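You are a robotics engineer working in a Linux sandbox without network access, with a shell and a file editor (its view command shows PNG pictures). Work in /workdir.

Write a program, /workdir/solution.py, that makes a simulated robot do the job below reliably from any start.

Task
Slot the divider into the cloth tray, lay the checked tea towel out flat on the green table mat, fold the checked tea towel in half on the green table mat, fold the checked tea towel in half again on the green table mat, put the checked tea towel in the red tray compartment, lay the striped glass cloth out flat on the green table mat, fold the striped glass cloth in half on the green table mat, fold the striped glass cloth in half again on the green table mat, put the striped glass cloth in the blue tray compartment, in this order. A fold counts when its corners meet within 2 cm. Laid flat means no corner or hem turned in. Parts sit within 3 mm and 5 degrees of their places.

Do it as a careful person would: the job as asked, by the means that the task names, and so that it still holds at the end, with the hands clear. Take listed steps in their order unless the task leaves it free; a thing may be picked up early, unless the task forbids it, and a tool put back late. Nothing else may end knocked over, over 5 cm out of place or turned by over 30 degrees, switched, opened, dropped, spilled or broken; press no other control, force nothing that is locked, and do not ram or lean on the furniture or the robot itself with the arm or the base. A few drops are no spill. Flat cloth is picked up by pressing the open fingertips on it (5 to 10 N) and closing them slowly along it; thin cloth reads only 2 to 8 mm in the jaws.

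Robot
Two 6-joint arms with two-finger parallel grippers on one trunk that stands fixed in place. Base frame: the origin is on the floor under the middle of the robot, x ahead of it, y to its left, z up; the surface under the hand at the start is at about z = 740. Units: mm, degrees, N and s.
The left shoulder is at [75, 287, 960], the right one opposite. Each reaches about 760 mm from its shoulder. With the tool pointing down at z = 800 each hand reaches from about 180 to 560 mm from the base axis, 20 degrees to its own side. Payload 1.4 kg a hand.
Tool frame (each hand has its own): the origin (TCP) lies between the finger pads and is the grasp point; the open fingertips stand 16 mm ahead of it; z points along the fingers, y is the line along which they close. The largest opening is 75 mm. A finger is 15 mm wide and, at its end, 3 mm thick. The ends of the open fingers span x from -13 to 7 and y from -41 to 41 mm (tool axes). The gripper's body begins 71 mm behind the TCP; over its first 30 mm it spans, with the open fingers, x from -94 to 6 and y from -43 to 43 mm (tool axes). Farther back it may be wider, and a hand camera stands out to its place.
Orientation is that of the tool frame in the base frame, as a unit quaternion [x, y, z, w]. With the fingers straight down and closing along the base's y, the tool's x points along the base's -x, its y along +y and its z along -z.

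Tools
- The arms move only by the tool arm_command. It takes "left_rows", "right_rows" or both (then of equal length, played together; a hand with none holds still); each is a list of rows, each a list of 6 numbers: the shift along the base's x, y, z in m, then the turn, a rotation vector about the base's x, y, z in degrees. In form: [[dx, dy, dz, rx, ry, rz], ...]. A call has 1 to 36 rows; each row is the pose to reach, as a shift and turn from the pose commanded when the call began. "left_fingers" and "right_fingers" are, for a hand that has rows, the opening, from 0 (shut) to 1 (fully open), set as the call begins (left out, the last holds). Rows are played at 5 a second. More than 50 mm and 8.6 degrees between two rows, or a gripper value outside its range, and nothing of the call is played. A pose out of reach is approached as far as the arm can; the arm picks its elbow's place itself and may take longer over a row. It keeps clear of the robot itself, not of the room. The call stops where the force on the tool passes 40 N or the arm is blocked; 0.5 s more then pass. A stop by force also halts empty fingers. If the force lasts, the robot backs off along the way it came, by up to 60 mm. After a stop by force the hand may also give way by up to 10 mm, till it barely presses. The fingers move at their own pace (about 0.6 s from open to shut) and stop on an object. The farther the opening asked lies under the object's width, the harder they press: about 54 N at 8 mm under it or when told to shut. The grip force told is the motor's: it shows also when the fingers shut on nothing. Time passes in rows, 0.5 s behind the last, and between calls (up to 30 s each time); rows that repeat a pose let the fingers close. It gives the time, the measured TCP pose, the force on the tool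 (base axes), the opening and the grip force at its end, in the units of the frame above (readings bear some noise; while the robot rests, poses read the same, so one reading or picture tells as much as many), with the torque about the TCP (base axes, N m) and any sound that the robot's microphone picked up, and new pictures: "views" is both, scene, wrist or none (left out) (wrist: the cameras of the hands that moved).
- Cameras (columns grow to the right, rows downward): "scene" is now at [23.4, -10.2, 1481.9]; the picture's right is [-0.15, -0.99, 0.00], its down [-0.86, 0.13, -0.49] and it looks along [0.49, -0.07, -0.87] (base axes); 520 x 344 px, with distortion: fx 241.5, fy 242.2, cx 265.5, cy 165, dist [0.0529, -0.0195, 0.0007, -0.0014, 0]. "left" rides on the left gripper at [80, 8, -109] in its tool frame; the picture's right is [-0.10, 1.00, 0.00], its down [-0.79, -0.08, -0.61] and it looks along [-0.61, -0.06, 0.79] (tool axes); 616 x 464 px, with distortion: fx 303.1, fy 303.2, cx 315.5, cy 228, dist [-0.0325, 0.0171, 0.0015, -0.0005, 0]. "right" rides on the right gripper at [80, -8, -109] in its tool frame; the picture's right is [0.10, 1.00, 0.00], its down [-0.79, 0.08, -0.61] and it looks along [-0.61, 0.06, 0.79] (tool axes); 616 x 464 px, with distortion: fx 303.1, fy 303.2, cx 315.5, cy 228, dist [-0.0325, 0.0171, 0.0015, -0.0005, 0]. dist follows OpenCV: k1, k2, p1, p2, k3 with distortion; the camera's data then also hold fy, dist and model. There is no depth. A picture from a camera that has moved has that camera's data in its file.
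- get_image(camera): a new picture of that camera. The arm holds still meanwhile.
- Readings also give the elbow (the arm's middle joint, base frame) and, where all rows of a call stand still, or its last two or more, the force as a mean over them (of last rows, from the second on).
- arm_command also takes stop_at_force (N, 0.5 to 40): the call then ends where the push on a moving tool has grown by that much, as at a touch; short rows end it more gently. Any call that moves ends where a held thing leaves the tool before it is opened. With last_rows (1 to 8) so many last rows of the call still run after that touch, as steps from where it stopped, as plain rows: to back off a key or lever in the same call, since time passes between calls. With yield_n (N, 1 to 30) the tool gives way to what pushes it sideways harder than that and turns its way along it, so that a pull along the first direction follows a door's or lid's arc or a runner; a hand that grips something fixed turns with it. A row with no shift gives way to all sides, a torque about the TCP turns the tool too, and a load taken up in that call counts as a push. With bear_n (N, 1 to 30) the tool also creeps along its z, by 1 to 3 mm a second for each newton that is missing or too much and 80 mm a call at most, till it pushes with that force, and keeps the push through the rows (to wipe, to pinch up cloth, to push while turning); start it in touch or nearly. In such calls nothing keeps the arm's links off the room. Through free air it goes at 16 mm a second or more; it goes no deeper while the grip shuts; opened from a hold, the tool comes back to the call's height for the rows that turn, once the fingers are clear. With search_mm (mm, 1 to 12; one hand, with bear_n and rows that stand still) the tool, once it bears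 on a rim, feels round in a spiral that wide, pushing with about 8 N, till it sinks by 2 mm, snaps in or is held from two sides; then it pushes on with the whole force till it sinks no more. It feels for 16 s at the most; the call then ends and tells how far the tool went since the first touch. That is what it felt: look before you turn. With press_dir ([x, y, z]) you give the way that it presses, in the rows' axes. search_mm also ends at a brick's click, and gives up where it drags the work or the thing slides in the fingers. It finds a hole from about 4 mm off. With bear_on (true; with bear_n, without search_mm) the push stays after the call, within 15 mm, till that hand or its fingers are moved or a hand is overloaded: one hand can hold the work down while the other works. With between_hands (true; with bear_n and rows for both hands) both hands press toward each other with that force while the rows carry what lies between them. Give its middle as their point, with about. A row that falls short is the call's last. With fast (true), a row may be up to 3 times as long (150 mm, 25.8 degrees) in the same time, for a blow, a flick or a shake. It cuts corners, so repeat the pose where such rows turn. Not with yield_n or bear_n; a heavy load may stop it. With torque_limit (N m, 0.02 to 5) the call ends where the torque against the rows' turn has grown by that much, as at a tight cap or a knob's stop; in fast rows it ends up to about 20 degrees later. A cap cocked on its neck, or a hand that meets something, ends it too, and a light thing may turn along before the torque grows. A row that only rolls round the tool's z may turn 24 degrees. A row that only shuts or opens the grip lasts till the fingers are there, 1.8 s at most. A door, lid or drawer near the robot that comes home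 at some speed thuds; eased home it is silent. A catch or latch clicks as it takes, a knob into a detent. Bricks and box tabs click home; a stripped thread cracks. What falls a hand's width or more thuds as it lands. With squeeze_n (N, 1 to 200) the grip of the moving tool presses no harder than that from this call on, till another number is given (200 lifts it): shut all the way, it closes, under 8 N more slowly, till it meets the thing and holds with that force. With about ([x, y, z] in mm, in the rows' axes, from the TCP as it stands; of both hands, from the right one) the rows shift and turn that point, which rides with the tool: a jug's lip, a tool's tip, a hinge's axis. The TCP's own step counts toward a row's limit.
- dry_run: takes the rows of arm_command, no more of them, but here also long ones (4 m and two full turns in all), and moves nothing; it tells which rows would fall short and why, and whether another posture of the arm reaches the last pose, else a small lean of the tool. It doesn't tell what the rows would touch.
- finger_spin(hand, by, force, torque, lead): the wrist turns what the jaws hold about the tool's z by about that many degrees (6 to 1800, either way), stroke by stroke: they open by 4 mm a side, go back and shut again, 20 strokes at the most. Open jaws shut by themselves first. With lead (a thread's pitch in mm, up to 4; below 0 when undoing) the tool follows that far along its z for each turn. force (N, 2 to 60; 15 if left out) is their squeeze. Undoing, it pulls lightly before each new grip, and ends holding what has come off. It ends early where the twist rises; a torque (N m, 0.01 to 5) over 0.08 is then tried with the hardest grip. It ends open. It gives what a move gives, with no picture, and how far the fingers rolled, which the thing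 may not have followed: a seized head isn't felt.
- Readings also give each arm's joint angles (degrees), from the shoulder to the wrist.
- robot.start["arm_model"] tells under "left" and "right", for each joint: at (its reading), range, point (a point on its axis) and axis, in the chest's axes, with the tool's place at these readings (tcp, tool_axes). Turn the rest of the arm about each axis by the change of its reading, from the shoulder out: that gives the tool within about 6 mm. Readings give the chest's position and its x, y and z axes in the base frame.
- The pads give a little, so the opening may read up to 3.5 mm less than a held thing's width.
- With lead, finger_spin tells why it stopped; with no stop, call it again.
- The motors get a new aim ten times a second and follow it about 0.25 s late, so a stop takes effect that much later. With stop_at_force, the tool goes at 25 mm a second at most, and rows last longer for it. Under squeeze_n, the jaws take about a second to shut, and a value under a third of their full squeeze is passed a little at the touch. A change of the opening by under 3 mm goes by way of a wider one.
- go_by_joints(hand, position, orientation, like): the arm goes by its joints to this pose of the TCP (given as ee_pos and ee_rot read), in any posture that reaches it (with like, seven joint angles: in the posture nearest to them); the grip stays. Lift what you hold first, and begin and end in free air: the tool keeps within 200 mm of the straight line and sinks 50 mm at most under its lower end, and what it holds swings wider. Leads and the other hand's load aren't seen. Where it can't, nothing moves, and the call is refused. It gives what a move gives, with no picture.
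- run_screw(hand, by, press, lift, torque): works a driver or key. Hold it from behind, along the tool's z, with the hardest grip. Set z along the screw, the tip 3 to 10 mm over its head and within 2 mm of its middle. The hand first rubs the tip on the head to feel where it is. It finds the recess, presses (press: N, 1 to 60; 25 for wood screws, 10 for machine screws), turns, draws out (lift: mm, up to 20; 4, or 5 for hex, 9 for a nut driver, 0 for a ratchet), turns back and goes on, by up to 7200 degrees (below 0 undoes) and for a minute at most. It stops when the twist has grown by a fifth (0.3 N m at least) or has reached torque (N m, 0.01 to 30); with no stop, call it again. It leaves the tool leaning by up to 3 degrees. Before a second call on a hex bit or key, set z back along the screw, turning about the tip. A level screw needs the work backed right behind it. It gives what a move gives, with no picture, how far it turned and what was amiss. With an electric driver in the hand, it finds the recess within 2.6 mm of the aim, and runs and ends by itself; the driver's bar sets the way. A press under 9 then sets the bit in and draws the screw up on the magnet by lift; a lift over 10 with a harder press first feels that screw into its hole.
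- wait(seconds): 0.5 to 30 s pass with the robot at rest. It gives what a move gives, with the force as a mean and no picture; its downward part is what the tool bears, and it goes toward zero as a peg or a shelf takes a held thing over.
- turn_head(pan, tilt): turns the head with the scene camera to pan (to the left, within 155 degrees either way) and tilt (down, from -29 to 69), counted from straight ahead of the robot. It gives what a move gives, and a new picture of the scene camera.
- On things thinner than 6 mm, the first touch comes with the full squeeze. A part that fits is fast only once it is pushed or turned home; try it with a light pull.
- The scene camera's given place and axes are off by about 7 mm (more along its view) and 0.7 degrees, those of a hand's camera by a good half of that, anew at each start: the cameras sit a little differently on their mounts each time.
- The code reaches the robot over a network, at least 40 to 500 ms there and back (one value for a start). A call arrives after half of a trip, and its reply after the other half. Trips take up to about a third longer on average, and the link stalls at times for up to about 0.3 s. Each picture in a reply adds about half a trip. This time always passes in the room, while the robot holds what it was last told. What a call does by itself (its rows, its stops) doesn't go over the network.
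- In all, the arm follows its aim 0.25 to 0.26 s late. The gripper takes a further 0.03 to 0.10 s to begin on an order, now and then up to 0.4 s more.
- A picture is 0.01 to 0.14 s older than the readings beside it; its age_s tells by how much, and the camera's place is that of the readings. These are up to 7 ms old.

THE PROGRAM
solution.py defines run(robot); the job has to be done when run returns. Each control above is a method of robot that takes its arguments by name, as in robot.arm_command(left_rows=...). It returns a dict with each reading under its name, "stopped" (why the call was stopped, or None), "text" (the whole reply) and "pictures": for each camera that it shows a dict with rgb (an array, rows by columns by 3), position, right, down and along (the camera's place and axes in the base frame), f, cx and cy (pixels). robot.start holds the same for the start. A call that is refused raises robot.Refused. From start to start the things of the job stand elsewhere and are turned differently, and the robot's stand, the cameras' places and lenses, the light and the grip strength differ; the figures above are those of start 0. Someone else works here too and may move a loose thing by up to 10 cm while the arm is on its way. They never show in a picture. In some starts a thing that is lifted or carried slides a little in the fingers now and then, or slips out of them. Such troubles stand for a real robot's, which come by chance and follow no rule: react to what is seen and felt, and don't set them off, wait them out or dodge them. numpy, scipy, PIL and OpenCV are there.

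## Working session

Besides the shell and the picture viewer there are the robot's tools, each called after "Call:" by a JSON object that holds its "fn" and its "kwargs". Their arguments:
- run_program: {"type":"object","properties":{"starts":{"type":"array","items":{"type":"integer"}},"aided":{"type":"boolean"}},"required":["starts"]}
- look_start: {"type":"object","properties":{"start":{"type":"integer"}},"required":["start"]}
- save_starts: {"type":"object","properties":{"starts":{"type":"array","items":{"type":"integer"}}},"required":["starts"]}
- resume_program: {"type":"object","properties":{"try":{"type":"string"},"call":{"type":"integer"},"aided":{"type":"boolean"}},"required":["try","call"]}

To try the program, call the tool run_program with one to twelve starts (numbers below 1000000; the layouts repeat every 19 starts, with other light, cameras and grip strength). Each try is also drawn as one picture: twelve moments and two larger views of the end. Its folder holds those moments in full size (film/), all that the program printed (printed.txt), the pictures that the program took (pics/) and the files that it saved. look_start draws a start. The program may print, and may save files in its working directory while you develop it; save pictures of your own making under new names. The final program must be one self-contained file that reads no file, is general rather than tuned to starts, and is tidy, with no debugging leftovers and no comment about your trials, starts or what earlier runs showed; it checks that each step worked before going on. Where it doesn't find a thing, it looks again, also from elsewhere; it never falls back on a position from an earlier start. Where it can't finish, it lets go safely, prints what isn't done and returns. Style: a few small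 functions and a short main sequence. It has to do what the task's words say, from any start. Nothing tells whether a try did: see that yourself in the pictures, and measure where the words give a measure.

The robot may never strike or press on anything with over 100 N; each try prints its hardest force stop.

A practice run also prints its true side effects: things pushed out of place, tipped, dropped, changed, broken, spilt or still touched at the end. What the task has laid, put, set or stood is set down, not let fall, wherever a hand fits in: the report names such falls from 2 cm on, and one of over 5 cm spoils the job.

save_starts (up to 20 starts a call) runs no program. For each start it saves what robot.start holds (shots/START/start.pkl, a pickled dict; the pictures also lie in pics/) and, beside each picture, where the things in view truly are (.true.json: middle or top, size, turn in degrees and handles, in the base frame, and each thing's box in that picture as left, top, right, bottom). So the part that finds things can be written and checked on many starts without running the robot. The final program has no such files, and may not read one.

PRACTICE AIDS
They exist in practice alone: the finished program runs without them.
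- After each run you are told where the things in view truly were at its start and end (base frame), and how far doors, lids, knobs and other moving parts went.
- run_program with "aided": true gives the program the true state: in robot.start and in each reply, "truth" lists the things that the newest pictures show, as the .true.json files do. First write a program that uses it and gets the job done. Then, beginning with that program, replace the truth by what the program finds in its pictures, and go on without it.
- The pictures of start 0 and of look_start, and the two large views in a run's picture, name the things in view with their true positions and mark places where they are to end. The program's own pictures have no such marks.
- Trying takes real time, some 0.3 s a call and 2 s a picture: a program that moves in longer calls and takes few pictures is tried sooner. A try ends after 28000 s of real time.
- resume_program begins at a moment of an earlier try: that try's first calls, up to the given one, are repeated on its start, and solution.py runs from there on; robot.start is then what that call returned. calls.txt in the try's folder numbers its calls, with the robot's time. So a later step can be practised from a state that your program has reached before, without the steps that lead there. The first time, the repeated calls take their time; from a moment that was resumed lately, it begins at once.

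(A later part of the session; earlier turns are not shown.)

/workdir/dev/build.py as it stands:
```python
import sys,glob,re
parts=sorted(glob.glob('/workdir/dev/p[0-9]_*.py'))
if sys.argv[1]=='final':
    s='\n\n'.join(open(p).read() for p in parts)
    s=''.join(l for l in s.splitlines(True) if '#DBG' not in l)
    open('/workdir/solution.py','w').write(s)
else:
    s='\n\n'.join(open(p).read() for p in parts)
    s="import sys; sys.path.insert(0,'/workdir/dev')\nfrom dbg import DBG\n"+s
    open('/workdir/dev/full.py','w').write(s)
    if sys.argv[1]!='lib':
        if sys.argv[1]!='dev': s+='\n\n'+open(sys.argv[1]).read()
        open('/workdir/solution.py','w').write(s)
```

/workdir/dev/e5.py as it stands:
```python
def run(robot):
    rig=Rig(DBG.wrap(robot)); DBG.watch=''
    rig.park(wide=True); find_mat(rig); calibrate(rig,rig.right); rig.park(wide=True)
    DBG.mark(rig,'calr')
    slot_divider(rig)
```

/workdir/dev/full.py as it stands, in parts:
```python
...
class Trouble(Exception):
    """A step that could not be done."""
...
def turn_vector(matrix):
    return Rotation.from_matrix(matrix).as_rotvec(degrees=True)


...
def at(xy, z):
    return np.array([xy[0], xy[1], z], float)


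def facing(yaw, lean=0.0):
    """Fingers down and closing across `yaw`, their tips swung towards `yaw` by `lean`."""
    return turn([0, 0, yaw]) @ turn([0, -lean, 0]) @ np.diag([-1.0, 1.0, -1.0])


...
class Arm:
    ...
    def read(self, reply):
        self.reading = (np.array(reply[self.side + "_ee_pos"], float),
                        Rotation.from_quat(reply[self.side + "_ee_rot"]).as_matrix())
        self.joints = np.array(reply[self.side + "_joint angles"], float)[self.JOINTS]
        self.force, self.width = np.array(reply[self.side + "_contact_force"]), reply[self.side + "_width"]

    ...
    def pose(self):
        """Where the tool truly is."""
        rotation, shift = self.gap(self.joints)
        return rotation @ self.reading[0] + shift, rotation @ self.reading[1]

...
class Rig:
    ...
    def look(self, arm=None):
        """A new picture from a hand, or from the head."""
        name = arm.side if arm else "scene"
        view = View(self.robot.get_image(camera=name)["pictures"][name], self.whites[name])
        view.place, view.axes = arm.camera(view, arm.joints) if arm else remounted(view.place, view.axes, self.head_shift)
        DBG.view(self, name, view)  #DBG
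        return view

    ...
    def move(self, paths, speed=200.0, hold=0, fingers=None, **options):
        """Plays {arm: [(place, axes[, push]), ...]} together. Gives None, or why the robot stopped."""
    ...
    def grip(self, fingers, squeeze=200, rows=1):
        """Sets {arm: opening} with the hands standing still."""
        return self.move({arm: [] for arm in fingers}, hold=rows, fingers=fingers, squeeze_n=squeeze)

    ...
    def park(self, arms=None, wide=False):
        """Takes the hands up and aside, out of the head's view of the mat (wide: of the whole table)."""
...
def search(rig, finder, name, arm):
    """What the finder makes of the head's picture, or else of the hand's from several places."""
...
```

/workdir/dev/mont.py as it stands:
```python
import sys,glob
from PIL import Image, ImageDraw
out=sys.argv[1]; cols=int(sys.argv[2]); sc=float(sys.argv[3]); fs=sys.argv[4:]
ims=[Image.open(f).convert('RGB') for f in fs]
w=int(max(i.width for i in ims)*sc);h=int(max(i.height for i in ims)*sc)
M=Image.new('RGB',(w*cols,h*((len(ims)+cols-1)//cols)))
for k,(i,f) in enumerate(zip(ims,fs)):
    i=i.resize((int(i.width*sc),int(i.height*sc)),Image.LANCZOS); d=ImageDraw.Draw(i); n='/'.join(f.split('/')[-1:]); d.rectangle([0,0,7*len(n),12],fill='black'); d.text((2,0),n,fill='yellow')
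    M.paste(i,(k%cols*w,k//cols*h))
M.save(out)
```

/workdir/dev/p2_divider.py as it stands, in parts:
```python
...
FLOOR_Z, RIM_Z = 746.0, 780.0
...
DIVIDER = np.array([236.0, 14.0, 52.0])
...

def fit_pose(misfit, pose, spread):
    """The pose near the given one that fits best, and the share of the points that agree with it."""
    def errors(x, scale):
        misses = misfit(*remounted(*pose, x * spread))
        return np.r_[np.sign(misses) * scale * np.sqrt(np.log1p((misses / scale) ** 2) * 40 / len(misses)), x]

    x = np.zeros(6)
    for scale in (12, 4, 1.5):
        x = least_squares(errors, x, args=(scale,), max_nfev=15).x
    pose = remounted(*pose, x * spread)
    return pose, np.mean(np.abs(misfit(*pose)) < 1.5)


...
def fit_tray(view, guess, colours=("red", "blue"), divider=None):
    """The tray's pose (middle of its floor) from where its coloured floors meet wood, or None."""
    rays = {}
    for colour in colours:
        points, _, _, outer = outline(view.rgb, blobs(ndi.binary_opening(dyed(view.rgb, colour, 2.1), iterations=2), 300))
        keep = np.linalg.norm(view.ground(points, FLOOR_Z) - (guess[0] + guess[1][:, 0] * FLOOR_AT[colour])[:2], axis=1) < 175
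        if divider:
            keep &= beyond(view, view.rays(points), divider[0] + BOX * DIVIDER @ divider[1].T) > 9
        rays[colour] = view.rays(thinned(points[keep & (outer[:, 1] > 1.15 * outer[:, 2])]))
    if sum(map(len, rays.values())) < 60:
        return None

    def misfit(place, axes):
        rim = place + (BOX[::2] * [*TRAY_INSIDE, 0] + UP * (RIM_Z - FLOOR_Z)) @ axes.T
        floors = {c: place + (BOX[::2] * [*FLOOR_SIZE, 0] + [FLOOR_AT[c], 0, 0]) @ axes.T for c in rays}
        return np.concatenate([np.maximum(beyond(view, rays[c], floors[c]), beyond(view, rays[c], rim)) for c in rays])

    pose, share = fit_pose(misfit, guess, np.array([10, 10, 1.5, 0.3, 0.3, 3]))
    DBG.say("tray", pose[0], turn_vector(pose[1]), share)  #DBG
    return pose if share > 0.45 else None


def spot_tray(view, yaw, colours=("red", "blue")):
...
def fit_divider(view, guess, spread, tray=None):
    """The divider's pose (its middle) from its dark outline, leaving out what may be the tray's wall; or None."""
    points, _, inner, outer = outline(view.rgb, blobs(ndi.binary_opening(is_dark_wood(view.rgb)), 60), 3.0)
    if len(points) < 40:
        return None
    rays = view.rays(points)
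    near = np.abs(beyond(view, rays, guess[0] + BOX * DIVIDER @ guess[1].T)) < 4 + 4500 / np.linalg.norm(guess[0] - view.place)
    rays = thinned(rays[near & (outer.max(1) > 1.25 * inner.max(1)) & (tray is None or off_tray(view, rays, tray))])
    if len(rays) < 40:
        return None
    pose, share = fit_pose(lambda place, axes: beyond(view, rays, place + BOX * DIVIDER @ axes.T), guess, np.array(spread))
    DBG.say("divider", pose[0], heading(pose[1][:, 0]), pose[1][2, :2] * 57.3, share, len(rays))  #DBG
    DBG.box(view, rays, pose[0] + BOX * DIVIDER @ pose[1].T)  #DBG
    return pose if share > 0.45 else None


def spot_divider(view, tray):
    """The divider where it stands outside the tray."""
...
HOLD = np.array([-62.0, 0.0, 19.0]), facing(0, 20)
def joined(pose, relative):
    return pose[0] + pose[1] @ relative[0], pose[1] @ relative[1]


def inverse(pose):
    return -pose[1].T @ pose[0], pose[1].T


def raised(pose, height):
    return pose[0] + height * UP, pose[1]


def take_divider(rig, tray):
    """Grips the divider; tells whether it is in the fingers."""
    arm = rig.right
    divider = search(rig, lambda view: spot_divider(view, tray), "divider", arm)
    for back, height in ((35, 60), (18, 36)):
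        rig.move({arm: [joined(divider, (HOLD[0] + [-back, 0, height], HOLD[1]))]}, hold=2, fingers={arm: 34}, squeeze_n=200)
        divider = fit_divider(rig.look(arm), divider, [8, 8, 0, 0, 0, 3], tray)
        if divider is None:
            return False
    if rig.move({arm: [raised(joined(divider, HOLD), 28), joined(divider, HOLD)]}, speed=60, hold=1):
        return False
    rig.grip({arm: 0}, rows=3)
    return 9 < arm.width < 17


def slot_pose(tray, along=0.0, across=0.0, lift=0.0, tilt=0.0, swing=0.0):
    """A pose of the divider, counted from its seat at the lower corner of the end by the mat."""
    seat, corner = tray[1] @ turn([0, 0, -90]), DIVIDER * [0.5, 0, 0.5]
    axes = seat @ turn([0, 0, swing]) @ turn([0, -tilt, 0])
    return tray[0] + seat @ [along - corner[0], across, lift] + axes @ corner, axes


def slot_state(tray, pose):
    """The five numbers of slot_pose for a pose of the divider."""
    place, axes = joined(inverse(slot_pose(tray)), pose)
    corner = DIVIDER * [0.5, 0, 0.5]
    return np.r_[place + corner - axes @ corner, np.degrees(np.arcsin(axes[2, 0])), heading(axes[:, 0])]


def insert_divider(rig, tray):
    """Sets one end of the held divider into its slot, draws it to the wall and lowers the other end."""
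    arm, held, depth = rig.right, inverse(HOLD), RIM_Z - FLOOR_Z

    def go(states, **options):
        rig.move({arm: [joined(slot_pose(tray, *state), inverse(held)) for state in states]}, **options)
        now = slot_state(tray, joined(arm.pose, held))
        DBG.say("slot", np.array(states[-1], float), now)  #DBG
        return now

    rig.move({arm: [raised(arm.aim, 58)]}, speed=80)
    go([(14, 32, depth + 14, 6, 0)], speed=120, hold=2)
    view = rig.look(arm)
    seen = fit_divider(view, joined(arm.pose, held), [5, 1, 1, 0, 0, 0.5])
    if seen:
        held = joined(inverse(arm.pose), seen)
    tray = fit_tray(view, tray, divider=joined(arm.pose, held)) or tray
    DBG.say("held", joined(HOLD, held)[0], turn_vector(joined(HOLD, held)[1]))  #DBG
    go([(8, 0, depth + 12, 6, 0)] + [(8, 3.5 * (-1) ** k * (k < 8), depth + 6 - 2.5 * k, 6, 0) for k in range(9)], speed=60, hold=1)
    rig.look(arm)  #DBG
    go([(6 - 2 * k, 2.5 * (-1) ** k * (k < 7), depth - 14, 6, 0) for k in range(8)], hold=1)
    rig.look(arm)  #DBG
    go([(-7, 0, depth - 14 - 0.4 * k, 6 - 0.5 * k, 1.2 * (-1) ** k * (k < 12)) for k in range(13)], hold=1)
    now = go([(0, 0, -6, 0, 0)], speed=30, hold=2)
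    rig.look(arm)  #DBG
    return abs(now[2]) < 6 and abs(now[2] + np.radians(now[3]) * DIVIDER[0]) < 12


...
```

View /workdir/v.png

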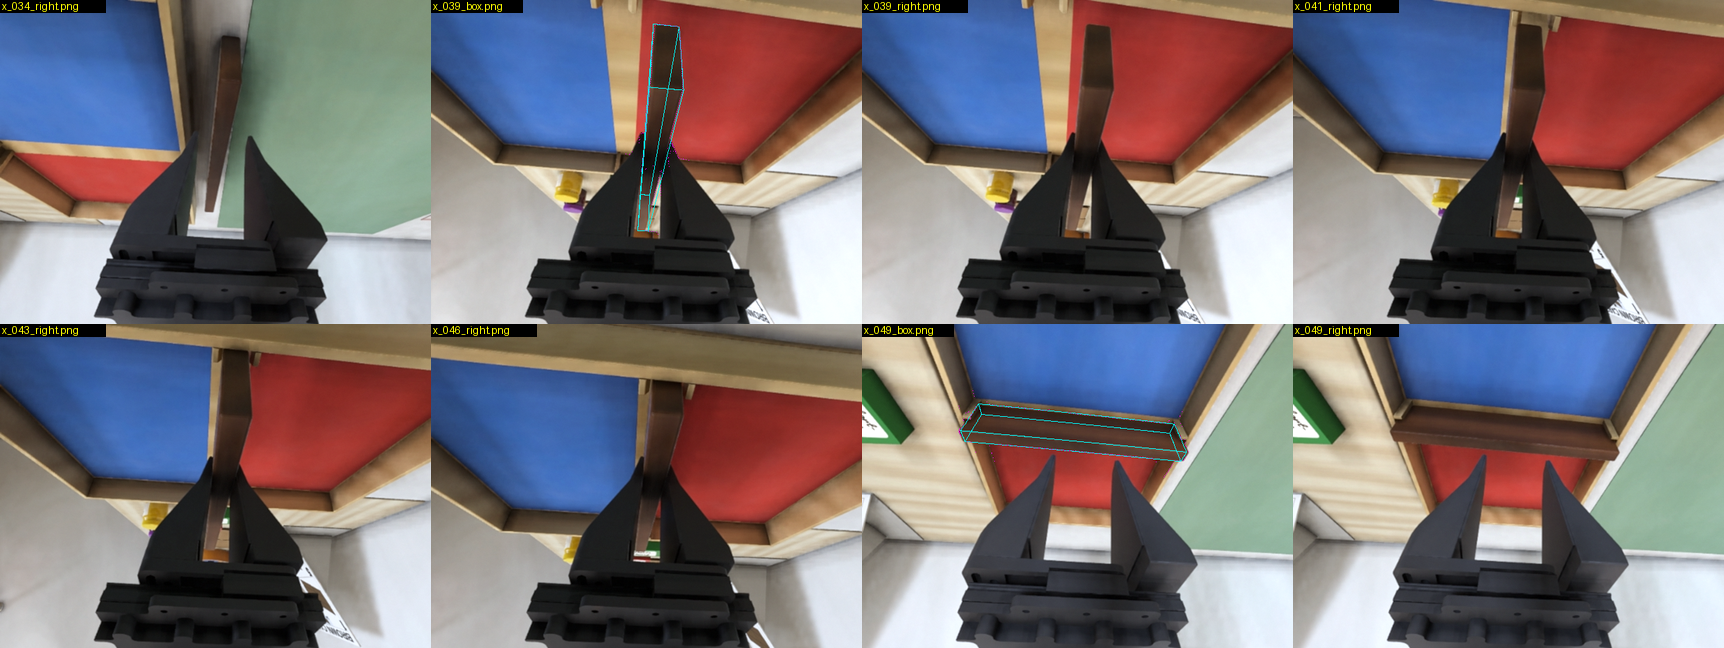

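```bash
cd /workdir; python3 - <<'EOF'
s=open('dev/p2_divider.py').read()
s=s.replace('''def fit_pose(misfit, pose, spread):
    """The pose near the given one that fits best, and the share of the points that agree with it."""
''','''def fit_pose(misfit, pose, spread):
    """The pose near the given one that fits best, and its points' median misfit."""
''').replace("return pose, np.mean(np.abs(misfit(*pose)) < 1.5)","return pose, np.median(np.abs(misfit(*pose)))")
s=s.replace("pose, share = fit_pose","pose, miss = fit_pose").replace("), share)","), miss)").replace(", share, len",", miss, len")
s=s.replace('''miss)  #DBG
    return pose if share > 0.45 else None''','''miss)  #DBG
    return pose if miss < 1.5 else None''').replace("return pose if share > 0.45 else None","return pose if miss < 1 + 300 / np.linalg.norm(pose[0] - view.place) else None")
a=s.index('def take_divider')
s=s[:a]+'''def take_divider(rig, tray, divider):
    """Grips the divider; gives its pose, or None."""
    arm = rig.right
    for back, height in ((35, 60), (18, 36)):
        rig.move({arm: [joined(divider, (HOLD[0] + [-back, 0, height], HOLD[1]))]}, hold=2, fingers={arm: 34}, squeeze_n=200)
        divider = fit_divider(rig.look(arm), divider, [8, 8, 0, 0, 0, 3], tray)
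        if divider is None:
            return None
    if rig.move({arm: [raised(joined(divider, HOLD), 28), joined(divider, HOLD)]}, speed=60, hold=1):
        return None
    rig.grip({arm: 0}, rows=3)
    return divider if 9 < arm.width < 17 else None


'''+s[s.index('def slot_pose'):s.index('def insert_divider')]+'''def wiggle(start, end, swing, rows=18):
    """Slot states from start to end, with a swing about them that dies away."""
    return [np.add(start, np.subtract(end, start) * min(1, 1.3 * k / rows)) + np.multiply(swing, np.sin(k * 1.05) * min(1, (rows - k) / 6))
            for k in range(1, rows + 1)]


def insert_divider(rig, tray):
    """Sets one end of the held divider into its slot, draws it to the wall and lowers the other end."""
    arm, held, rim = rig.right, inverse(HOLD), RIM_Z - FLOOR_Z

    def go(states, **options):
        stop = rig.move({arm: [joined(slot_pose(tray, *state), inverse(held)) for state in states]}, **options)
        DBG.say("slot", np.array(states[-1], float), slot_state(tray, joined(arm.pose, held)))  #DBG
        return np.full(5, np.inf) if stop else slot_state(tray, joined(arm.pose, held))

    rig.move({arm: [raised(arm.aim, max(5.0, RIM_Z + 63 - arm.aim[0][2]))]}, speed=80)
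    if arm.width < 9 or np.isinf(go([(14, 32, rim + 14, 6, 0)], speed=120, hold=2)[0]):
        return False
    view = rig.look(arm)
    held = joined(inverse(arm.pose), fit_divider(view, joined(arm.pose, held), [6, 1, 1, 0, 0, 0.5]) or joined(arm.pose, held))
    tray = fit_tray(view, tray, divider=joined(arm.pose, held)) or tray
    DBG.say("held", joined(HOLD, held)[0], turn_vector(joined(HOLD, held)[1]))  #DBG
    go([(9, 0, rim + 12, 6, 0)], speed=60)
    for short, width in ((9, 4), (13, 7), (24, 4)):
        if go(wiggle((short, 0, rim + 4, 6, 0), (short, 0, 20, 6, 0), (0, width, 0, 0, 0)))[2] < 27:
            break
    else:
        return False
    rig.look(arm)  #DBG
    go(wiggle((short, 0, 20, 6, 0), (-8, 0, 20, 6, 0), (0, short / 5, 0, 0, 0), 12))
    if not go(wiggle((-7, 0, 20, 6, 0), (-7, 0, 14, 0, 0), (0, 0, 0, 0, 1.5)))[3] < 3:
        go(wiggle((-9, 0, 14, 0, 0), (-9, 0, 14, 0, 0), (0, 0, 0, 0, 3)))
    state = go([(0, 0, -7, 0, 0)], speed=30, hold=2)
    rig.look(arm)  #DBG
    return state[2] < 9 and state[2] + np.radians(state[3]) * DIVIDER[0] < 16


def divider_is_seated(rig, tray):
    arm = rig.right
    rig.move({arm: [(at(tray[0][:2] - [40, 0], 880), facing(0, 12))]}, hold=2)
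    view = rig.look(arm)
    tray = fit_tray(view, tray, divider=slot_pose(tray)) or tray
    seen = fit_divider(view, slot_pose(tray), [0, 0, 5, 0, 3, 0])
    return seen is not None and abs(seen[0][2] - slot_pose(tray)[0][2]) < 7 and abs(seen[1][2, 0]) < 0.03


def slot_divider(rig):
    arm = rig.right
    for _ in range(5):
        tray = search(rig, lambda view: spot_tray(view, rig.mat_yaw), "tray", arm)
        stand = take_divider(rig, tray, search(rig, lambda view: spot_divider(view, tray), "divider", arm))
        if stand and not any(insert_divider(rig, tray) for _ in range(3) if arm.width > 9) and arm.width > 9:
            rig.move({arm: [raised(arm.aim, 40), raised(joined(stand, HOLD), 60), raised(joined(stand, HOLD), -2)]}, speed=80, hold=2)
        rig.grip({arm: 34})
        rig.move({arm: [raised(arm.aim, 60)]})
        seated = stand and divider_is_seated(rig, tray)
        rig.park(wide=True)
        if seated:
            return
    raise Trouble("the divider would not go into its slot")
'''
open('dev/p2_divider.py','w').write(s)
EOF
python3 dev/build.py dev/e5.py
```

```text
(no output)
```

Call:
{"fn": "run_program", "kwargs": {"starts": [20,21,22,23,24,25,26,27,28,29,30,31]}}

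```text
start 20: the program ran to its end; ended at 71 s after 51 calls; force stops 0; side effects: none; picture: runs/017_start20/film.png
truly, at the start (base frame, mm): cloth tray middle [502.0, -422.0, 760.0], turned -91.0 degrees; tray divider middle [465.0, -266.0, 766.0], turned -2.0 degrees; checked tea towel middle [607.0, 301.0, 754.0]; green table mat top [575.0, -30.0, 741.0], turned -90.0 degrees; red tray compartment top [600.0, -423.0, 746.0], turned -91.0 degrees; striped glass cloth middle [397.0, 305.0, 750.0]; blue tray compartment top [404.0, -420.0, 746.0], turned -91.0 degrees; lemon curd jar middle [385.0, -660.0, 766.0], turned -90.0 degrees; plum jam jar middle [375.0, -755.0, 766.0], turned -90.0 degrees; shortbread box middle [505.0, -660.0, 756.0], turned 3.0 degrees
truly, at the end (base frame, mm): cloth tray middle [502.0, -422.0, 760.0], turned -91.0 degrees; tray divider middle [502.0, -421.0, 772.0], turned -91.0 degrees; checked tea towel middle [607.0, 301.0, 754.0]; green table mat top [575.0, -30.0, 741.0], turned -90.0 degrees; red tray compartment top [600.0, -423.0, 746.0], turned -91.0 degrees; striped glass cloth middle [397.0, 305.0, 750.0]; blue tray compartment top [404.0, -420.0, 746.0], turned -91.0 degrees; lemon curd jar middle [385.0, -660.0, 766.0], turned -90.0 degrees; plum jam jar middle [375.0, -755.0, 766.0], turned -90.0 degrees; shortbread box middle [505.0, -660.0, 756.0], turned 3.0 degrees; fudge box middle [490.0, -750.0, 755.0], turned -4.0 degrees

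start 21: the program ran to its end; ended at 74 s after 51 calls; force stops 0; side effects: none; picture: runs/017_start21/film.png
truly, at the start (base frame, mm): cloth tray middle [505.0, -430.0, 760.0], turned -90.0 degrees; tray divider middle [456.0, -264.0, 766.0], turned 2.0 degrees; checked tea towel middle [607.0, 301.0, 754.0]; green table mat top [575.0, -30.0, 741.0], turned -90.0 degrees; red tray compartment top [603.0, -430.0, 746.0], turned -90.0 degrees; striped glass cloth middle [398.0, 305.0, 750.0]; blue tray compartment top [407.0, -430.0, 746.0], turned -90.0 degrees; lemon curd jar middle [385.0, -660.0, 766.0], turned -90.0 degrees; plum jam jar middle [375.0, -755.0, 766.0], turned -90.0 degrees; shortbread box middle [505.0, -660.0, 756.0], turned 3.0 degrees; fudge box middle [490.0, -750.0, 755.0], turned -4.0 degrees
truly, at the end (base frame, mm): cloth tray middle [505.0, -430.0, 760.0], turned -90.0 degrees; tray divider middle [505.0, -430.0, 772.0], turned -90.0 degrees; checked tea towel middle [607.0, 301.0, 754.0]; green table mat top [575.0, -30.0, 741.0], turned -90.0 degrees; red tray compartment top [603.0, -430.0, 746.0], turned -90.0 degrees; striped glass cloth middle [398.0, 305.0, 750.0]; blue tray compartment top [407.0, -430.0, 746.0], turned -90.0 degrees; lemon curd jar middle [385.0, -660.0, 766.0], turned -90.0 degrees; plum jam jar middle [375.0, -755.0, 766.0], turned -90.0 degrees; shortbread box middle [505.0, -660.0, 756.0], turned 3.0 degrees; fudge box middle [490.0, -750.0, 755.0], turned -4.0 degrees

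start 22: the program ran to its end; ended at 76 s after 51 calls; force stops 0; side effects: none; picture: runs/017_start22/film.png
truly, at the start (base frame, mm): cloth tray middle [505.0, -430.0, 760.0], turned -90.0 degrees; tray divider middle [501.0, -266.0, 766.0], turned -2.0 degrees; checked tea towel middle [607.0, 301.0, 754.0]; green table mat top [575.0, -30.0, 741.0], turned -90.0 degrees; red tray compartment top [603.0, -430.0, 746.0], turned -90.0 degrees; striped glass cloth middle [398.0, 305.0, 750.0]; blue tray compartment top [407.0, -430.0, 746.0], turned -90.0 degrees; lemon curd jar middle [385.0, -660.0, 766.0], turned -90.0 degrees; plum jam jar middle [375.0, -755.0, 766.0], turned -90.0 degrees; shortbread box middle [505.0, -660.0, 756.0], turned 3.0 degrees; fudge box middle [490.0, -750.0, 755.0], turned -4.0 degrees
truly, at the end (base frame, mm): cloth tray middle [505.0, -430.0, 760.0], turned -90.0 degrees; tray divider middle [505.0, -429.0, 772.0], turned -90.0 degrees; checked tea towel middle [607.0, 301.0, 754.0]; green table mat top [575.0, -30.0, 741.0], turned -90.0 degrees; red tray compartment top [603.0, -430.0, 746.0], turned -90.0 degrees; striped glass cloth middle [398.0, 305.0, 750.0]; blue tray compartment top [407.0, -430.0, 746.0], turned -90.0 degrees; lemon curd jar middle [385.0, -660.0, 766.0], turned -90.0 degrees; plum jam jar middle [375.0, -755.0, 766.0], turned -90.0 degrees; shortbread box middle [505.0, -660.0, 756.0], turned 3.0 degrees; fudge box middle [490.0, -750.0, 755.0], turned -4.0 degrees

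start 23: the program crashed; ended at 7 s after 4 calls; force stops 0; side effects: none; picture: runs/017_start23/film.png
truly, at the start (base frame, mm): cloth tray middle [499.0, -427.0, 760.0], turned -89.0 degrees; tray divider middle [570.0, -261.0, 766.0], turned -1.0 degrees; checked tea towel middle [607.0, 301.0, 754.0]; green table mat top [575.0, -30.0, 741.0], turned -90.0 degrees; red tray compartment top [597.0, -425.0, 746.0], turned -89.0 degrees; striped glass cloth middle [398.0, 305.0, 750.0]; blue tray compartment top [401.0, -428.0, 746.0], turned -89.0 degrees; lemon curd jar middle [385.0, -660.0, 766.0], turned -90.0 degrees; plum jam jar middle [375.0, -755.0, 766.0], turned -90.0 degrees; shortbread box middle [505.0, -660.0, 756.0], turned 3.0 degrees; fudge box middle [490.0, -750.0, 755.0], turned -4.0 degrees
truly, at the end (base frame, mm): cloth tray middle [499.0, -427.0, 760.0], turned -89.0 degrees; tray divider middle [570.0, -261.0, 766.0], turned -1.0 degrees; checked tea towel middle [607.0, 301.0, 754.0]; green table mat top [575.0, -30.0, 741.0], turned -90.0 degrees; red tray compartment top [597.0, -425.0, 746.0], turned -89.0 degrees; striped glass cloth middle [398.0, 305.0, 750.0]; blue tray compartment top [401.0, -428.0, 746.0], turned -89.0 degrees; lemon curd jar middle [385.0, -660.0, 766.0], turned -90.0 degrees; plum jam jar middle [375.0, -755.0, 766.0], turned -90.0 degrees; shortbread box middle [505.0, -660.0, 756.0], turned 3.0 degrees; fudge box middle [490.0, -750.0, 755.0], turned -4.0 degrees
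Traceback (most recent call last):
  File "solution.py", line 775, in run
    rig.park(wide=True); find_mat(rig); calibrate(rig,rig.right); rig.park(wide=True)
                         ~~~~~~~~^^^^^
  File "solution.py", line 476, in find_mat
    raise Trouble("the green mat is not to be seen")
<run_path>.Trouble: the green mat is not to be seen

start 24: the program ran to its end; ended at 74 s after 51 calls; force stops 0; side effects: none; picture: runs/017_start24/film.png
truly, at the start (base frame, mm): cloth tray middle [537.0, -426.0, 760.0], turned -89.0 degrees; tray divider middle [466.0, -266.0, 766.0], turned -1.0 degrees; checked tea towel middle [607.0, 301.0, 754.0]; green table mat top [575.0, -30.0, 741.0], turned -90.0 degrees; red tray compartment top [635.0, -424.0, 746.0], turned -89.0 degrees; striped glass cloth middle [398.0, 305.0, 750.0]; blue tray compartment top [439.0, -429.0, 746.0], turned -89.0 degrees; lemon curd jar middle [385.0, -660.0, 766.0], turned -90.0 degrees; plum jam jar middle [375.0, -755.0, 766.0], turned -90.0 degrees; shortbread box middle [505.0, -660.0, 756.0], turned 3.0 degrees; fudge box middle [490.0, -750.0, 755.0], turned -4.0 degrees
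truly, at the end (base frame, mm): cloth tray middle [537.0, -426.0, 760.0], turned -89.0 degrees; tray divider middle [537.0, -425.0, 772.0], turned -89.0 degrees; checked tea towel middle [607.0, 301.0, 754.0]; green table mat top [575.0, -30.0, 741.0], turned -90.0 degrees; red tray compartment top [635.0, -424.0, 746.0], turned -89.0 degrees; striped glass cloth middle [398.0, 305.0, 750.0]; blue tray compartment top [439.0, -428.0, 746.0], turned -89.0 degrees; lemon curd jar middle [385.0, -660.0, 766.0], turned -90.0 degrees; plum jam jar middle [375.0, -755.0, 766.0], turned -90.0 degrees; shortbread box middle [505.0, -660.0, 756.0], turned 3.0 degrees; fudge box middle [490.0, -750.0, 755.0], turned -4.0 degrees

start 25: the program ran to its end; ended at 91 s after 51 calls; force stops 0; side effects: none; picture: runs/017_start25/film.png
truly, at the start (base frame, mm): cloth tray middle [505.0, -422.0, 760.0], turned -91.0 degrees; tray divider middle [475.0, -267.0, 766.0], turned 0.0 degrees; checked tea towel middle [607.0, 301.0, 754.0]; green table mat top [575.0, -30.0, 741.0], turned -90.0 degrees; red tray compartment top [603.0, -424.0, 746.0], turned -91.0 degrees; striped glass cloth middle [398.0, 305.0, 750.0]; blue tray compartment top [407.0, -419.0, 746.0], turned -91.0 degrees; lemon curd jar middle [385.0, -660.0, 766.0], turned -90.0 degrees; plum jam jar middle [375.0, -755.0, 766.0], turned -90.0 degrees; shortbread box middle [505.0, -660.0, 756.0], turned 3.0 degrees; fudge box middle [490.0, -750.0, 755.0], turned -4.0 degrees
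truly, at the end (base frame, mm): cloth tray middle [505.0, -422.0, 760.0], turned -91.0 degrees; tray divider middle [505.0, -421.0, 772.0], turned -91.0 degrees; checked tea towel middle [607.0, 301.0, 754.0]; green table mat top [575.0, -30.0, 741.0], turned -90.0 degrees; red tray compartment top [603.0, -424.0, 746.0], turned -91.0 degrees; striped glass cloth middle [398.0, 305.0, 750.0]; blue tray compartment top [407.0, -419.0, 746.0], turned -91.0 degrees; lemon curd jar middle [385.0, -660.0, 766.0], turned -90.0 degrees; plum jam jar middle [375.0, -755.0, 766.0], turned -90.0 degrees; shortbread box middle [505.0, -660.0, 756.0], turned 3.0 degrees; fudge box middle [490.0, -750.0, 755.0], turned -4.0 degrees

start 26: the program ran to its end; ended at 99 s after 51 calls; force stops 0; side effects: none; picture: runs/017_start26/film.png
truly, at the start (base frame, mm): cloth tray middle [523.0, -425.0, 760.0], turned -89.0 degrees; tray divider middle [465.0, -271.0, 766.0], turned 2.0 degrees; checked tea towel middle [607.0, 301.0, 754.0]; green table mat top [575.0, -30.0, 741.0], turned -90.0 degrees; red tray compartment top [621.0, -424.0, 746.0], turned -89.0 degrees; striped glass cloth middle [398.0, 305.0, 750.0]; blue tray compartment top [425.0, -426.0, 746.0], turned -89.0 degrees; lemon curd jar middle [385.0, -660.0, 766.0], turned -90.0 degrees; plum jam jar middle [375.0, -755.0, 766.0], turned -90.0 degrees; shortbread box middle [505.0, -660.0, 756.0], turned 3.0 degrees; fudge box middle [490.0, -750.0, 755.0], turned -4.0 degrees
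truly, at the end (base frame, mm): cloth tray middle [523.0, -425.0, 760.0], turned -89.0 degrees; tray divider middle [522.0, -424.0, 772.0], turned -90.0 degrees; checked tea towel middle [607.0, 301.0, 754.0]; green table mat top [575.0, -30.0, 741.0], turned -90.0 degrees; red tray compartment top [621.0, -424.0, 746.0], turned -89.0 degrees; striped glass cloth middle [398.0, 305.0, 750.0]; blue tray compartment top [425.0, -426.0, 746.0], turned -89.0 degrees; lemon curd jar middle [385.0, -660.0, 766.0], turned -90.0 degrees; plum jam jar middle [375.0, -755.0, 766.0], turned -90.0 degrees; shortbread box middle [505.0, -660.0, 756.0], turned 3.0 degrees; fudge box middle [490.0, -750.0, 755.0], turned -4.0 degrees

start 27: the program crashed; ended at 146 s after 85 calls; force stops 0; side effects: none; picture: runs/017_start27/film.png
truly, at the start (base frame, mm): cloth tray middle [573.0, -420.0, 760.0], turned -90.0 degrees; tray divider middle [467.0, -271.0, 766.0], turned 0.0 degrees; checked tea towel middle [607.0, 301.0, 754.0]; green table mat top [575.0, -30.0, 741.0], turned -90.0 degrees; red tray compartment top [671.0, -420.0, 746.0], turned -90.0 degrees; striped glass cloth middle [398.0, 305.0, 750.0]; blue tray compartment top [475.0, -421.0, 746.0], turned -90.0 degrees
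truly, at the end (base frame, mm): cloth tray middle [572.0, -420.0, 760.0], turned -90.0 degrees; tray divider middle [573.0, -419.0, 789.0], turned -90.0 degrees; checked tea towel middle [607.0, 301.0, 754.0]; green table mat top [575.0, -30.0, 741.0], turned -90.0 degrees; red tray compartment top [670.0, -419.0, 746.0], turned -90.0 degrees; striped glass cloth middle [398.0, 305.0, 750.0]; blue tray compartment top [474.0, -420.0, 746.0], turned -90.0 degrees; lemon curd jar middle [385.0, -660.0, 766.0], turned -90.0 degrees
Traceback (most recent call last):
  File "solution.py", line 777, in run
    slot_divider(rig)
    ~~~~~~~~~~~~^^^^^
  File "solution.py", line 719, in slot_divider
    stand = take_divider(rig, tray, search(rig, lambda view: spot_divider(view, tray), "divider", arm))
                                    ~~~~~~^^^^^^^^^^^^^^^^^^^^^^^^^^^^^^^^^^^^^^^^^^^^^^^^^^^^^^^^^^^^
  File "solution.py", line 511, in search
    raise Trouble(f"the {name} is not to be seen")
<run_path>.Trouble: the divider is not to be seen

start 28: the program crashed; ended at 88 s after 62 calls; force stops 0; side effects: none; picture: runs/017_start28/film.png
truly, at the start (base frame, mm): cloth tray middle [559.0, -421.0, 760.0], turned -90.0 degrees; tray divider middle [475.0, -267.0, 766.0], turned 0.0 degrees; checked tea towel middle [607.0, 301.0, 754.0]; green table mat top [575.0, -30.0, 741.0], turned -90.0 degrees; red tray compartment top [657.0, -421.0, 746.0], turned -90.0 degrees; striped glass cloth middle [397.0, 305.0, 750.0]; blue tray compartment top [461.0, -422.0, 746.0], turned -90.0 degrees; lemon curd jar middle [385.0, -660.0, 766.0], turned -90.0 degrees; plum jam jar middle [375.0, -755.0, 766.0], turned -90.0 degrees; shortbread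 box middle [505.0, -660.0, 756.0], turned 3.0 degrees
truly, at the end (base frame, mm): cloth tray middle [559.0, -421.0, 760.0], turned -90.0 degrees; tray divider middle [565.0, -409.0, 771.0], turned -89.0 degrees; checked tea towel middle [607.0, 301.0, 754.0]; green table mat top [575.0, -30.0, 741.0], turned -90.0 degrees; red tray compartment top [657.0, -421.0, 746.0], turned -90.0 degrees; striped glass cloth middle [397.0, 305.0, 750.0]; blue tray compartment top [461.0, -422.0, 746.0], turned -90.0 degrees; lemon curd jar middle [385.0, -660.0, 766.0], turned -90.0 degrees
Traceback (most recent call last):
  File "solution.py", line 777, in run
    slot_divider(rig)
    ~~~~~~~~~~~~^^^^^
  File "solution.py", line 719, in slot_divider
    stand = take_divider(rig, tray, search(rig, lambda view: spot_divider(view, tray), "divider", arm))
                                    ~~~~~~^^^^^^^^^^^^^^^^^^^^^^^^^^^^^^^^^^^^^^^^^^^^^^^^^^^^^^^^^^^^
  File "solution.py", line 511, in search
    raise Trouble(f"the {name} is not to be seen")
<run_path>.Trouble: the divider is not to be seen

start 29: the program ran to its end; ended at 74 s after 51 calls; force stops 0; side effects: none; picture: runs/017_start29/film.png
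truly, at the start (base frame, mm): cloth tray middle [544.0, -428.0, 760.0], turned -89.0 degrees; tray divider middle [487.0, -264.0, 766.0], turned 3.0 degrees; checked tea towel middle [607.0, 301.0, 754.0]; green table mat top [575.0, -30.0, 741.0], turned -90.0 degrees; red tray compartment top [642.0, -427.0, 746.0], turned -89.0 degrees; striped glass cloth middle [398.0, 305.0, 750.0]; blue tray compartment top [446.0, -430.0, 746.0], turned -89.0 degrees; lemon curd jar middle [385.0, -660.0, 766.0], turned -90.0 degrees; plum jam jar middle [375.0, -755.0, 766.0], turned -90.0 degrees; shortbread box middle [505.0, -660.0, 756.0], turned 3.0 degrees; fudge box middle [490.0, -750.0, 755.0], turned -4.0 degrees
truly, at the end (base frame, mm): cloth tray middle [544.0, -428.0, 760.0], turned -89.0 degrees; tray divider middle [543.0, -428.0, 772.0], turned -89.0 degrees; checked tea towel middle [607.0, 301.0, 754.0]; green table mat top [575.0, -30.0, 741.0], turned -90.0 degrees; red tray compartment top [642.0, -427.0, 746.0], turned -89.0 degrees; striped glass cloth middle [398.0, 305.0, 750.0]; blue tray compartment top [446.0, -430.0, 746.0], turned -89.0 degrees; lemon curd jar middle [385.0, -660.0, 766.0], turned -90.0 degrees; plum jam jar middle [375.0, -755.0, 766.0], turned -90.0 degrees; shortbread box middle [505.0, -660.0, 756.0], turned 3.0 degrees; fudge box middle [490.0, -750.0, 755.0], turned -4.0 degrees

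start 30: the program crashed; ended at 90 s after 63 calls; force stops 0; side effects: none; picture: runs/017_start30/film.png
truly, at the start (base frame, mm): cloth tray middle [507.0, -418.0, 760.0], turned -91.0 degrees; tray divider middle [485.0, -262.0, 766.0], turned 2.0 degrees; checked tea towel middle [607.0, 301.0, 754.0]; green table mat top [575.0, -30.0, 741.0], turned -90.0 degrees; red tray compartment top [605.0, -419.0, 746.0], turned -91.0 degrees; striped glass cloth middle [398.0, 305.0, 750.0]; blue tray compartment top [409.0, -417.0, 746.0], turned -91.0 degrees; lemon curd jar middle [385.0, -660.0, 766.0], turned -90.0 degrees; plum jam jar middle [375.0, -755.0, 766.0], turned -90.0 degrees; shortbread box middle [505.0, -660.0, 756.0], turned 3.0 degrees; fudge box middle [490.0, -750.0, 755.0], turned -4.0 degrees
truly, at the end (base frame, mm): cloth tray middle [507.0, -418.0, 760.0], turned -91.0 degrees; tray divider middle [508.0, -420.0, 789.0], turned -91.0 degrees; checked tea towel middle [607.0, 301.0, 754.0]; green table mat top [575.0, -30.0, 741.0], turned -90.0 degrees; red tray compartment top [605.0, -419.0, 746.0], turned -91.0 degrees; striped glass cloth middle [398.0, 305.0, 750.0]; blue tray compartment top [409.0, -417.0, 746.0], turned -91.0 degrees; lemon curd jar middle [385.0, -660.0, 766.0], turned -90.0 degrees
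Traceback (most recent call last):
  File "solution.py", line 777, in run
    slot_divider(rig)
    ~~~~~~~~~~~~^^^^^
  File "solution.py", line 719, in slot_divider
    stand = take_divider(rig, tray, search(rig, lambda view: spot_divider(view, tray), "divider", arm))
                                    ~~~~~~^^^^^^^^^^^^^^^^^^^^^^^^^^^^^^^^^^^^^^^^^^^^^^^^^^^^^^^^^^^^
  File "solution.py", line 511, in search
    raise Trouble(f"the {name} is not to be seen")
<run_path>.Trouble: the divider is not to be seen

start 31: the program ran to its end; ended at 70 s after 51 calls; force stops 0; side effects: none; picture: runs/017_start31/film.png
truly, at the start (base frame, mm): cloth tray middle [505.0, -430.0, 760.0], turned -90.0 degrees; tray divider middle [456.0, -270.0, 766.0], turned 3.0 degrees; checked tea towel middle [607.0, 301.0, 754.0]; green table mat top [575.0, -30.0, 741.0], turned -90.0 degrees; red tray compartment top [603.0, -430.0, 746.0], turned -90.0 degrees; striped glass cloth middle [398.0, 305.0, 750.0]; blue tray compartment top [407.0, -430.0, 746.0], turned -90.0 degrees
truly, at the end (base frame, mm): cloth tray middle [505.0, -430.0, 760.0], turned -90.0 degrees; tray divider middle [505.0, -430.0, 772.0], turned -90.0 degrees; checked tea towel middle [607.0, 301.0, 754.0]; green table mat top [575.0, -30.0, 741.0], turned -90.0 degrees; red tray compartment top [603.0, -430.0, 746.0], turned -90.0 degrees; striped glass cloth middle [398.0, 305.0, 750.0]; blue tray compartment top [407.0, -430.0, 746.0], turned -90.0 degrees; lemon curd jar middle [385.0, -660.0, 766.0], turned -90.0 degrees; plum jam jar middle [375.0, -755.0, 766.0], turned -90.0 degrees; shortbread box middle [505.0, -660.0, 756.0], turned 3.0 degrees; fudge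 box middle [490.0, -750.0, 755.0], turned -4.0 degrees
```

```bash
cd /workdir; for r in runs/017_*; do echo $r $(wc -l < $r/calls.txt) $(grep -c slot.\\[ $r/log.txt) $(grep held $r/log.txt) $(grep '!' $r/log.txt | cut -c1-200); done
```

```text
runs/017_start20 51 6 [39 47s] held [-0.3 2. -1.8] [-0. -0. -0.4]
runs/017_start21 51 6 [39 49s] held [-1.8 -1.6 0.1] [-0. -0. 0.3]
runs/017_start22 51 6 [39 50s] held [ 0.4 -2.2 -1.9] [ 0. -0. 0.2]
runs/017_start23 4 0
runs/017_start24 51 6 [39 49s] held [ 2.7 0.7 -2.4] [ 0. 0. -0.1]
runs/017_start25 51 6 [39 61s] held [ 3.7 0.5 -2.1] [-0. 0. -0.5]
runs/017_start26 51 6 [39 67s] held [-0.9 1.6 -3. ] [ 0. 0. -0.2]
runs/017_start27 85 21 [39 50s] held [-0.7 -0.5 -1.9] [-0. -0. 0.3] [52 84s] held [ 0.6 -1.7 -1.1] [0. 0. 0.3] [62 104s] held [ 0. -2.6 -1.5] [0. 0. 0.4]
runs/017_start28 62 6 [39 48s] held [ 0. -0. -0.] [-0. 0. 0.] [40 50s] . go |r [ 592.5 -372.9 843.5] e[0. 0. 0.] F[-3.8 -0.8 -0.5] w0.0 stopped in row 1 (right hand): the held thing left the tool; the commanded pose is now the measured one [40 50s] ! ['stopped in row 1 (right hand): the held thing left the tool; the commanded pose is now the measured one'] [40 50s] ! ['stopped in row 1 (right hand): the held thing left the tool; the commanded pose is now the measured one']
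runs/017_start29 51 6 [39 49s] held [-2.8 1.9 -1.8] [-0. 0. -0.6]
runs/017_start30 63 7 [39 46s] held [ 3. 1.9 -2.6] [-0. -0. 0.2]
runs/017_start31 51 6 [39 46s] held [ 0.5 1.4 -2.3] [-0. -0. -0.3]
```

```bash
cd /workdir; cat runs/017_start23/log.txt | cut -c1-200; for s in 27 30 28; do echo $s; sed -n '/^\[3[6-9]/,$p' runs/017_start$s/log.txt | grep -v -E ' \. |bar' | cut -c1-130 | head -${n:-32}; done; python3 dev/mont.py v.png 4 0.7 $(ls runs/017_start23/pics/*scene.png | tail -1) runs/017_start27/x_04[0-9]_right.png runs/017_start27/x_039_box.png runs/017_start30/x_039_box.png runs/017_start30/x_04*_right.png runs/017_start28/x_039_right.png $(ls runs/017_start28/x_*_right.png | tail -4|head -1) $(ls runs/017_start28/x_*_scene.png | tail -1)
```

```text
[1 3s]   . run.park |l [213.8 521.6 961. ] e[-1.2  0.4  1. ] F[-1.1 -2.3 -0.8] w75.1 |r [ 215.2 -520.7  959.4] e[ 0.2  0.5 -0.6] F[ 1.1 -1.5  0.8] w74.8 
27
[38 50s] slot [14. 32. 48.  6.  0.] [ 9.8 36.4 42.7  6.2 -0.7]
[39 50s] divider [ 602.1 -428.2  823.9] -90.67 [6.2 6.5] 1.55 205
[39 50s] tray [ 558.7 -425.2  742.5] [-0.1  1.   0.1] 0.27
[39 50s] held [-0.7 -0.5 -1.9] [-0.  -0.   0.3]
[40 52s] slot [ 9.  0. 46.  6.  0.] [ 5.7 -1.6 40.9  5.5  0.2]
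[41 57s] slot [ 9.  0. 20.  6.  0.] [ 5.8  0.1 36.1  5.5  0.4]
[42 61s] slot [13.  0. 20.  6.  0.] [ 7.8  3.  35.9  5.3  0.4]
[43 66s] slot [24.  0. 20.  6.  0.] [22.9  0.2 20.5  6.   0.3]
[45 70s] slot [-8.  0. 20.  6.  0.] [ 8.9 -3.2 16.7  7.9 -0.7]
[46 74s] slot [-7.  0. 14.  0.  0.] [ 7.8 -0.2 20.3  3.6 -0.4]
[47 79s] slot [-9.  0. 14.  0.  0.] [ 6.3  1.6 17.8  3.3 -0.3]
[48 81s] slot [ 0.  0. -7.  0.  0.] [ 9.3  2.4  9.   3.4 -0.4]
[51 84s] slot [14. 32. 48.  6.  0.] [13.2 37.2 48.2  6.1 -0.6]
[52 84s] divider [ 601.4 -432.7  830. ] -90.61 [6.1 7.1] 1.44 225
[52 84s] tray [ 568.5 -428.7  746.2] [-0.   0.3  0.2] 0.17
[52 84s] held [ 0.6 -1.7 -1.1] [0.  0.  0.3]
[53 86s] slot [ 9.  0. 46.  6.  0.] [ 6.3 -6.5 30.9  5.7 -0.3]
[54 91s] slot [ 9.  0. 20.  6.  0.] [ 6.8 -2.5 14.9  5.5  0.1]
[56 94s] slot [-8.  0. 20.  6.  0.] [-3.5 -1.6 15.1  5.8 -0.4]
[57 99s] slot [-7.  0. 14.  0.  0.] [-3.6 -0.9 13.1  1.2  0.2]
[58 101s] slot [ 0.  0. -7.  0.  0.] [-1.8 -0.8 11.   1.1  0.1]
[61 104s] slot [14. 32. 48.  6.  0.] [12.5 35.3 43.   6.  -0.4]
[62 104s] divider [ 599.5 -431.6  824.2] -90.32 [6.  6.5] 0.86 224
[62 104s] tray [ 567.5 -428.   746.2] [-0.2  0.2  0.4] 0.27
[62 104s] held [ 0.  -2.6 -1.5] [0.  0.  0.4]
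[63 106s] slot [ 9.  0. 46.  6.  0.] [ 6.1 -2.9 34.4  5.8 -0.5]
[64 111s] slot [ 9.  0. 20.  6.  0.] [ 8.7 -2.9 13.8  5.6 -0. ]
[66 114s] slot [-8.  0. 20.  6.  0.] [-4.1 -2.  17.4  5.8 -0.3]
[67 119s] slot [-7.  0. 14.  0.  0.] [-3.2 -1.4 13.4  1.2  0.3]
[68 121s] slot [ 0.  0. -7.  0.  0.] [-1.8 -1.6  7.9  1.2  0.2]
[73 127s] tray [ 567.6 -425.1  744.4] [0.1 0.3 0.4] 0.14
[73 127s] divider [ 567.8 -425.2  786.9] -89.58 [ 8.2 -0.3] 2.14 244
30
[38 46s] slot [14. 32. 48.  6.  0.] [10.4 28.7 47.2  5.2  0.3]
[39 46s] divider [ 544.3 -430.1  827.6] -90.05 [ 5.1 -0.6] 2.1 242
[39 46s] tray [ 511.  -426.   744.3] [-0.7  1.  -0.7] 0.2
[39 46s] held [ 3.   1.9 -2.6] [-0.  -0.   0.2]
[40 48s] slot [ 9.  0. 46.  6.  0.] [ 5.9 -1.6 41.   5.1  0.4]
[41 53s] slot [ 9.  0. 20.  6.  0.] [ 7.  -3.5 15.1  5.4  0.3]
[43 56s] slot [-8.  0. 20.  6.  0.] [ 5.7 -2.4 17.9  7.6 -0.5]
[44 61s] slot [-7.  0. 14.  0.  0.] [ 5.   0.9 16.9  3.4 -0.1]
[45 65s] slot [-9.  0. 14.  0.  0.] [ 0.6  0.9 16.6  2.1  0. ]
[46 67s] slot [ 0.  0. -7.  0.  0.] [0.4 0.8 6.5 1.7 0.3]
[51 72s] tray [ 510.4 -424.   742.6] [ 0.1 -0.1 -0.3] 0.22
[51 72s] divider [ 510.3 -424.1  779.6] -90.35 [2.2 0.1] 4.11 223
[53 76s] tray [ 513.3 -421.9  745.8] [ 0.2 -0.2 -0.8] 0.44
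28
[38 48s] slot [14. 32. 48.  6.  0.] [11.4 34.8 48.6  6.2 -0.3]
[39 48s] divider [ 590.8 -434.6  832.1] -88.27 [6.5 3.5] 5.65 236
[39 48s] tray [ 558.5 -436.3  745.4] [-0.7  0.6 -0.5] 0.26
[39 48s] held [ 0. -0. -0.] [-0.  0.  0.]
[40 50s]     ! ['stopped in row 1 (right hand): the held thing left the tool; the commanded pose is now the measured one']
[40 50s] slot [ 9.  0. 46.  6.  0.] [ 4.2 36.2 49.   5.6 -0.5]
[41 54s] slot [ 9.  0. 20.  6.  0.] [ 9.3 -1.5 19.   6.1 -0.2]
[43 57s] slot [-8.  0. 20.  6.  0.] [-6.2 -0.4 20.7  6.1 -0.2]
[44 62s] slot [-7.  0. 14.  0.  0.] [-6.9  1.2 17.5  0.2 -0. ]
[45 63s] slot [ 0.  0. -7.  0.  0.] [-3.9  0.9 13.4  0.   0.7]
[50 70s] tray [ 558.7 -433.   743. ] [-0.2  0.1 -0.4] 0.21
[50 70s] divider [ 558.7 -432.9  775.2] -90.44 [-7.3 -0.1] 2.69 192
[52 73s] tray [ 561.2 -431.   745.5] [ 0.2 -0.  -0.3] 0.34
[58 81s] divider [728.  -73.9 766. ] 29.66 [0. 0.] 1.8 66
```

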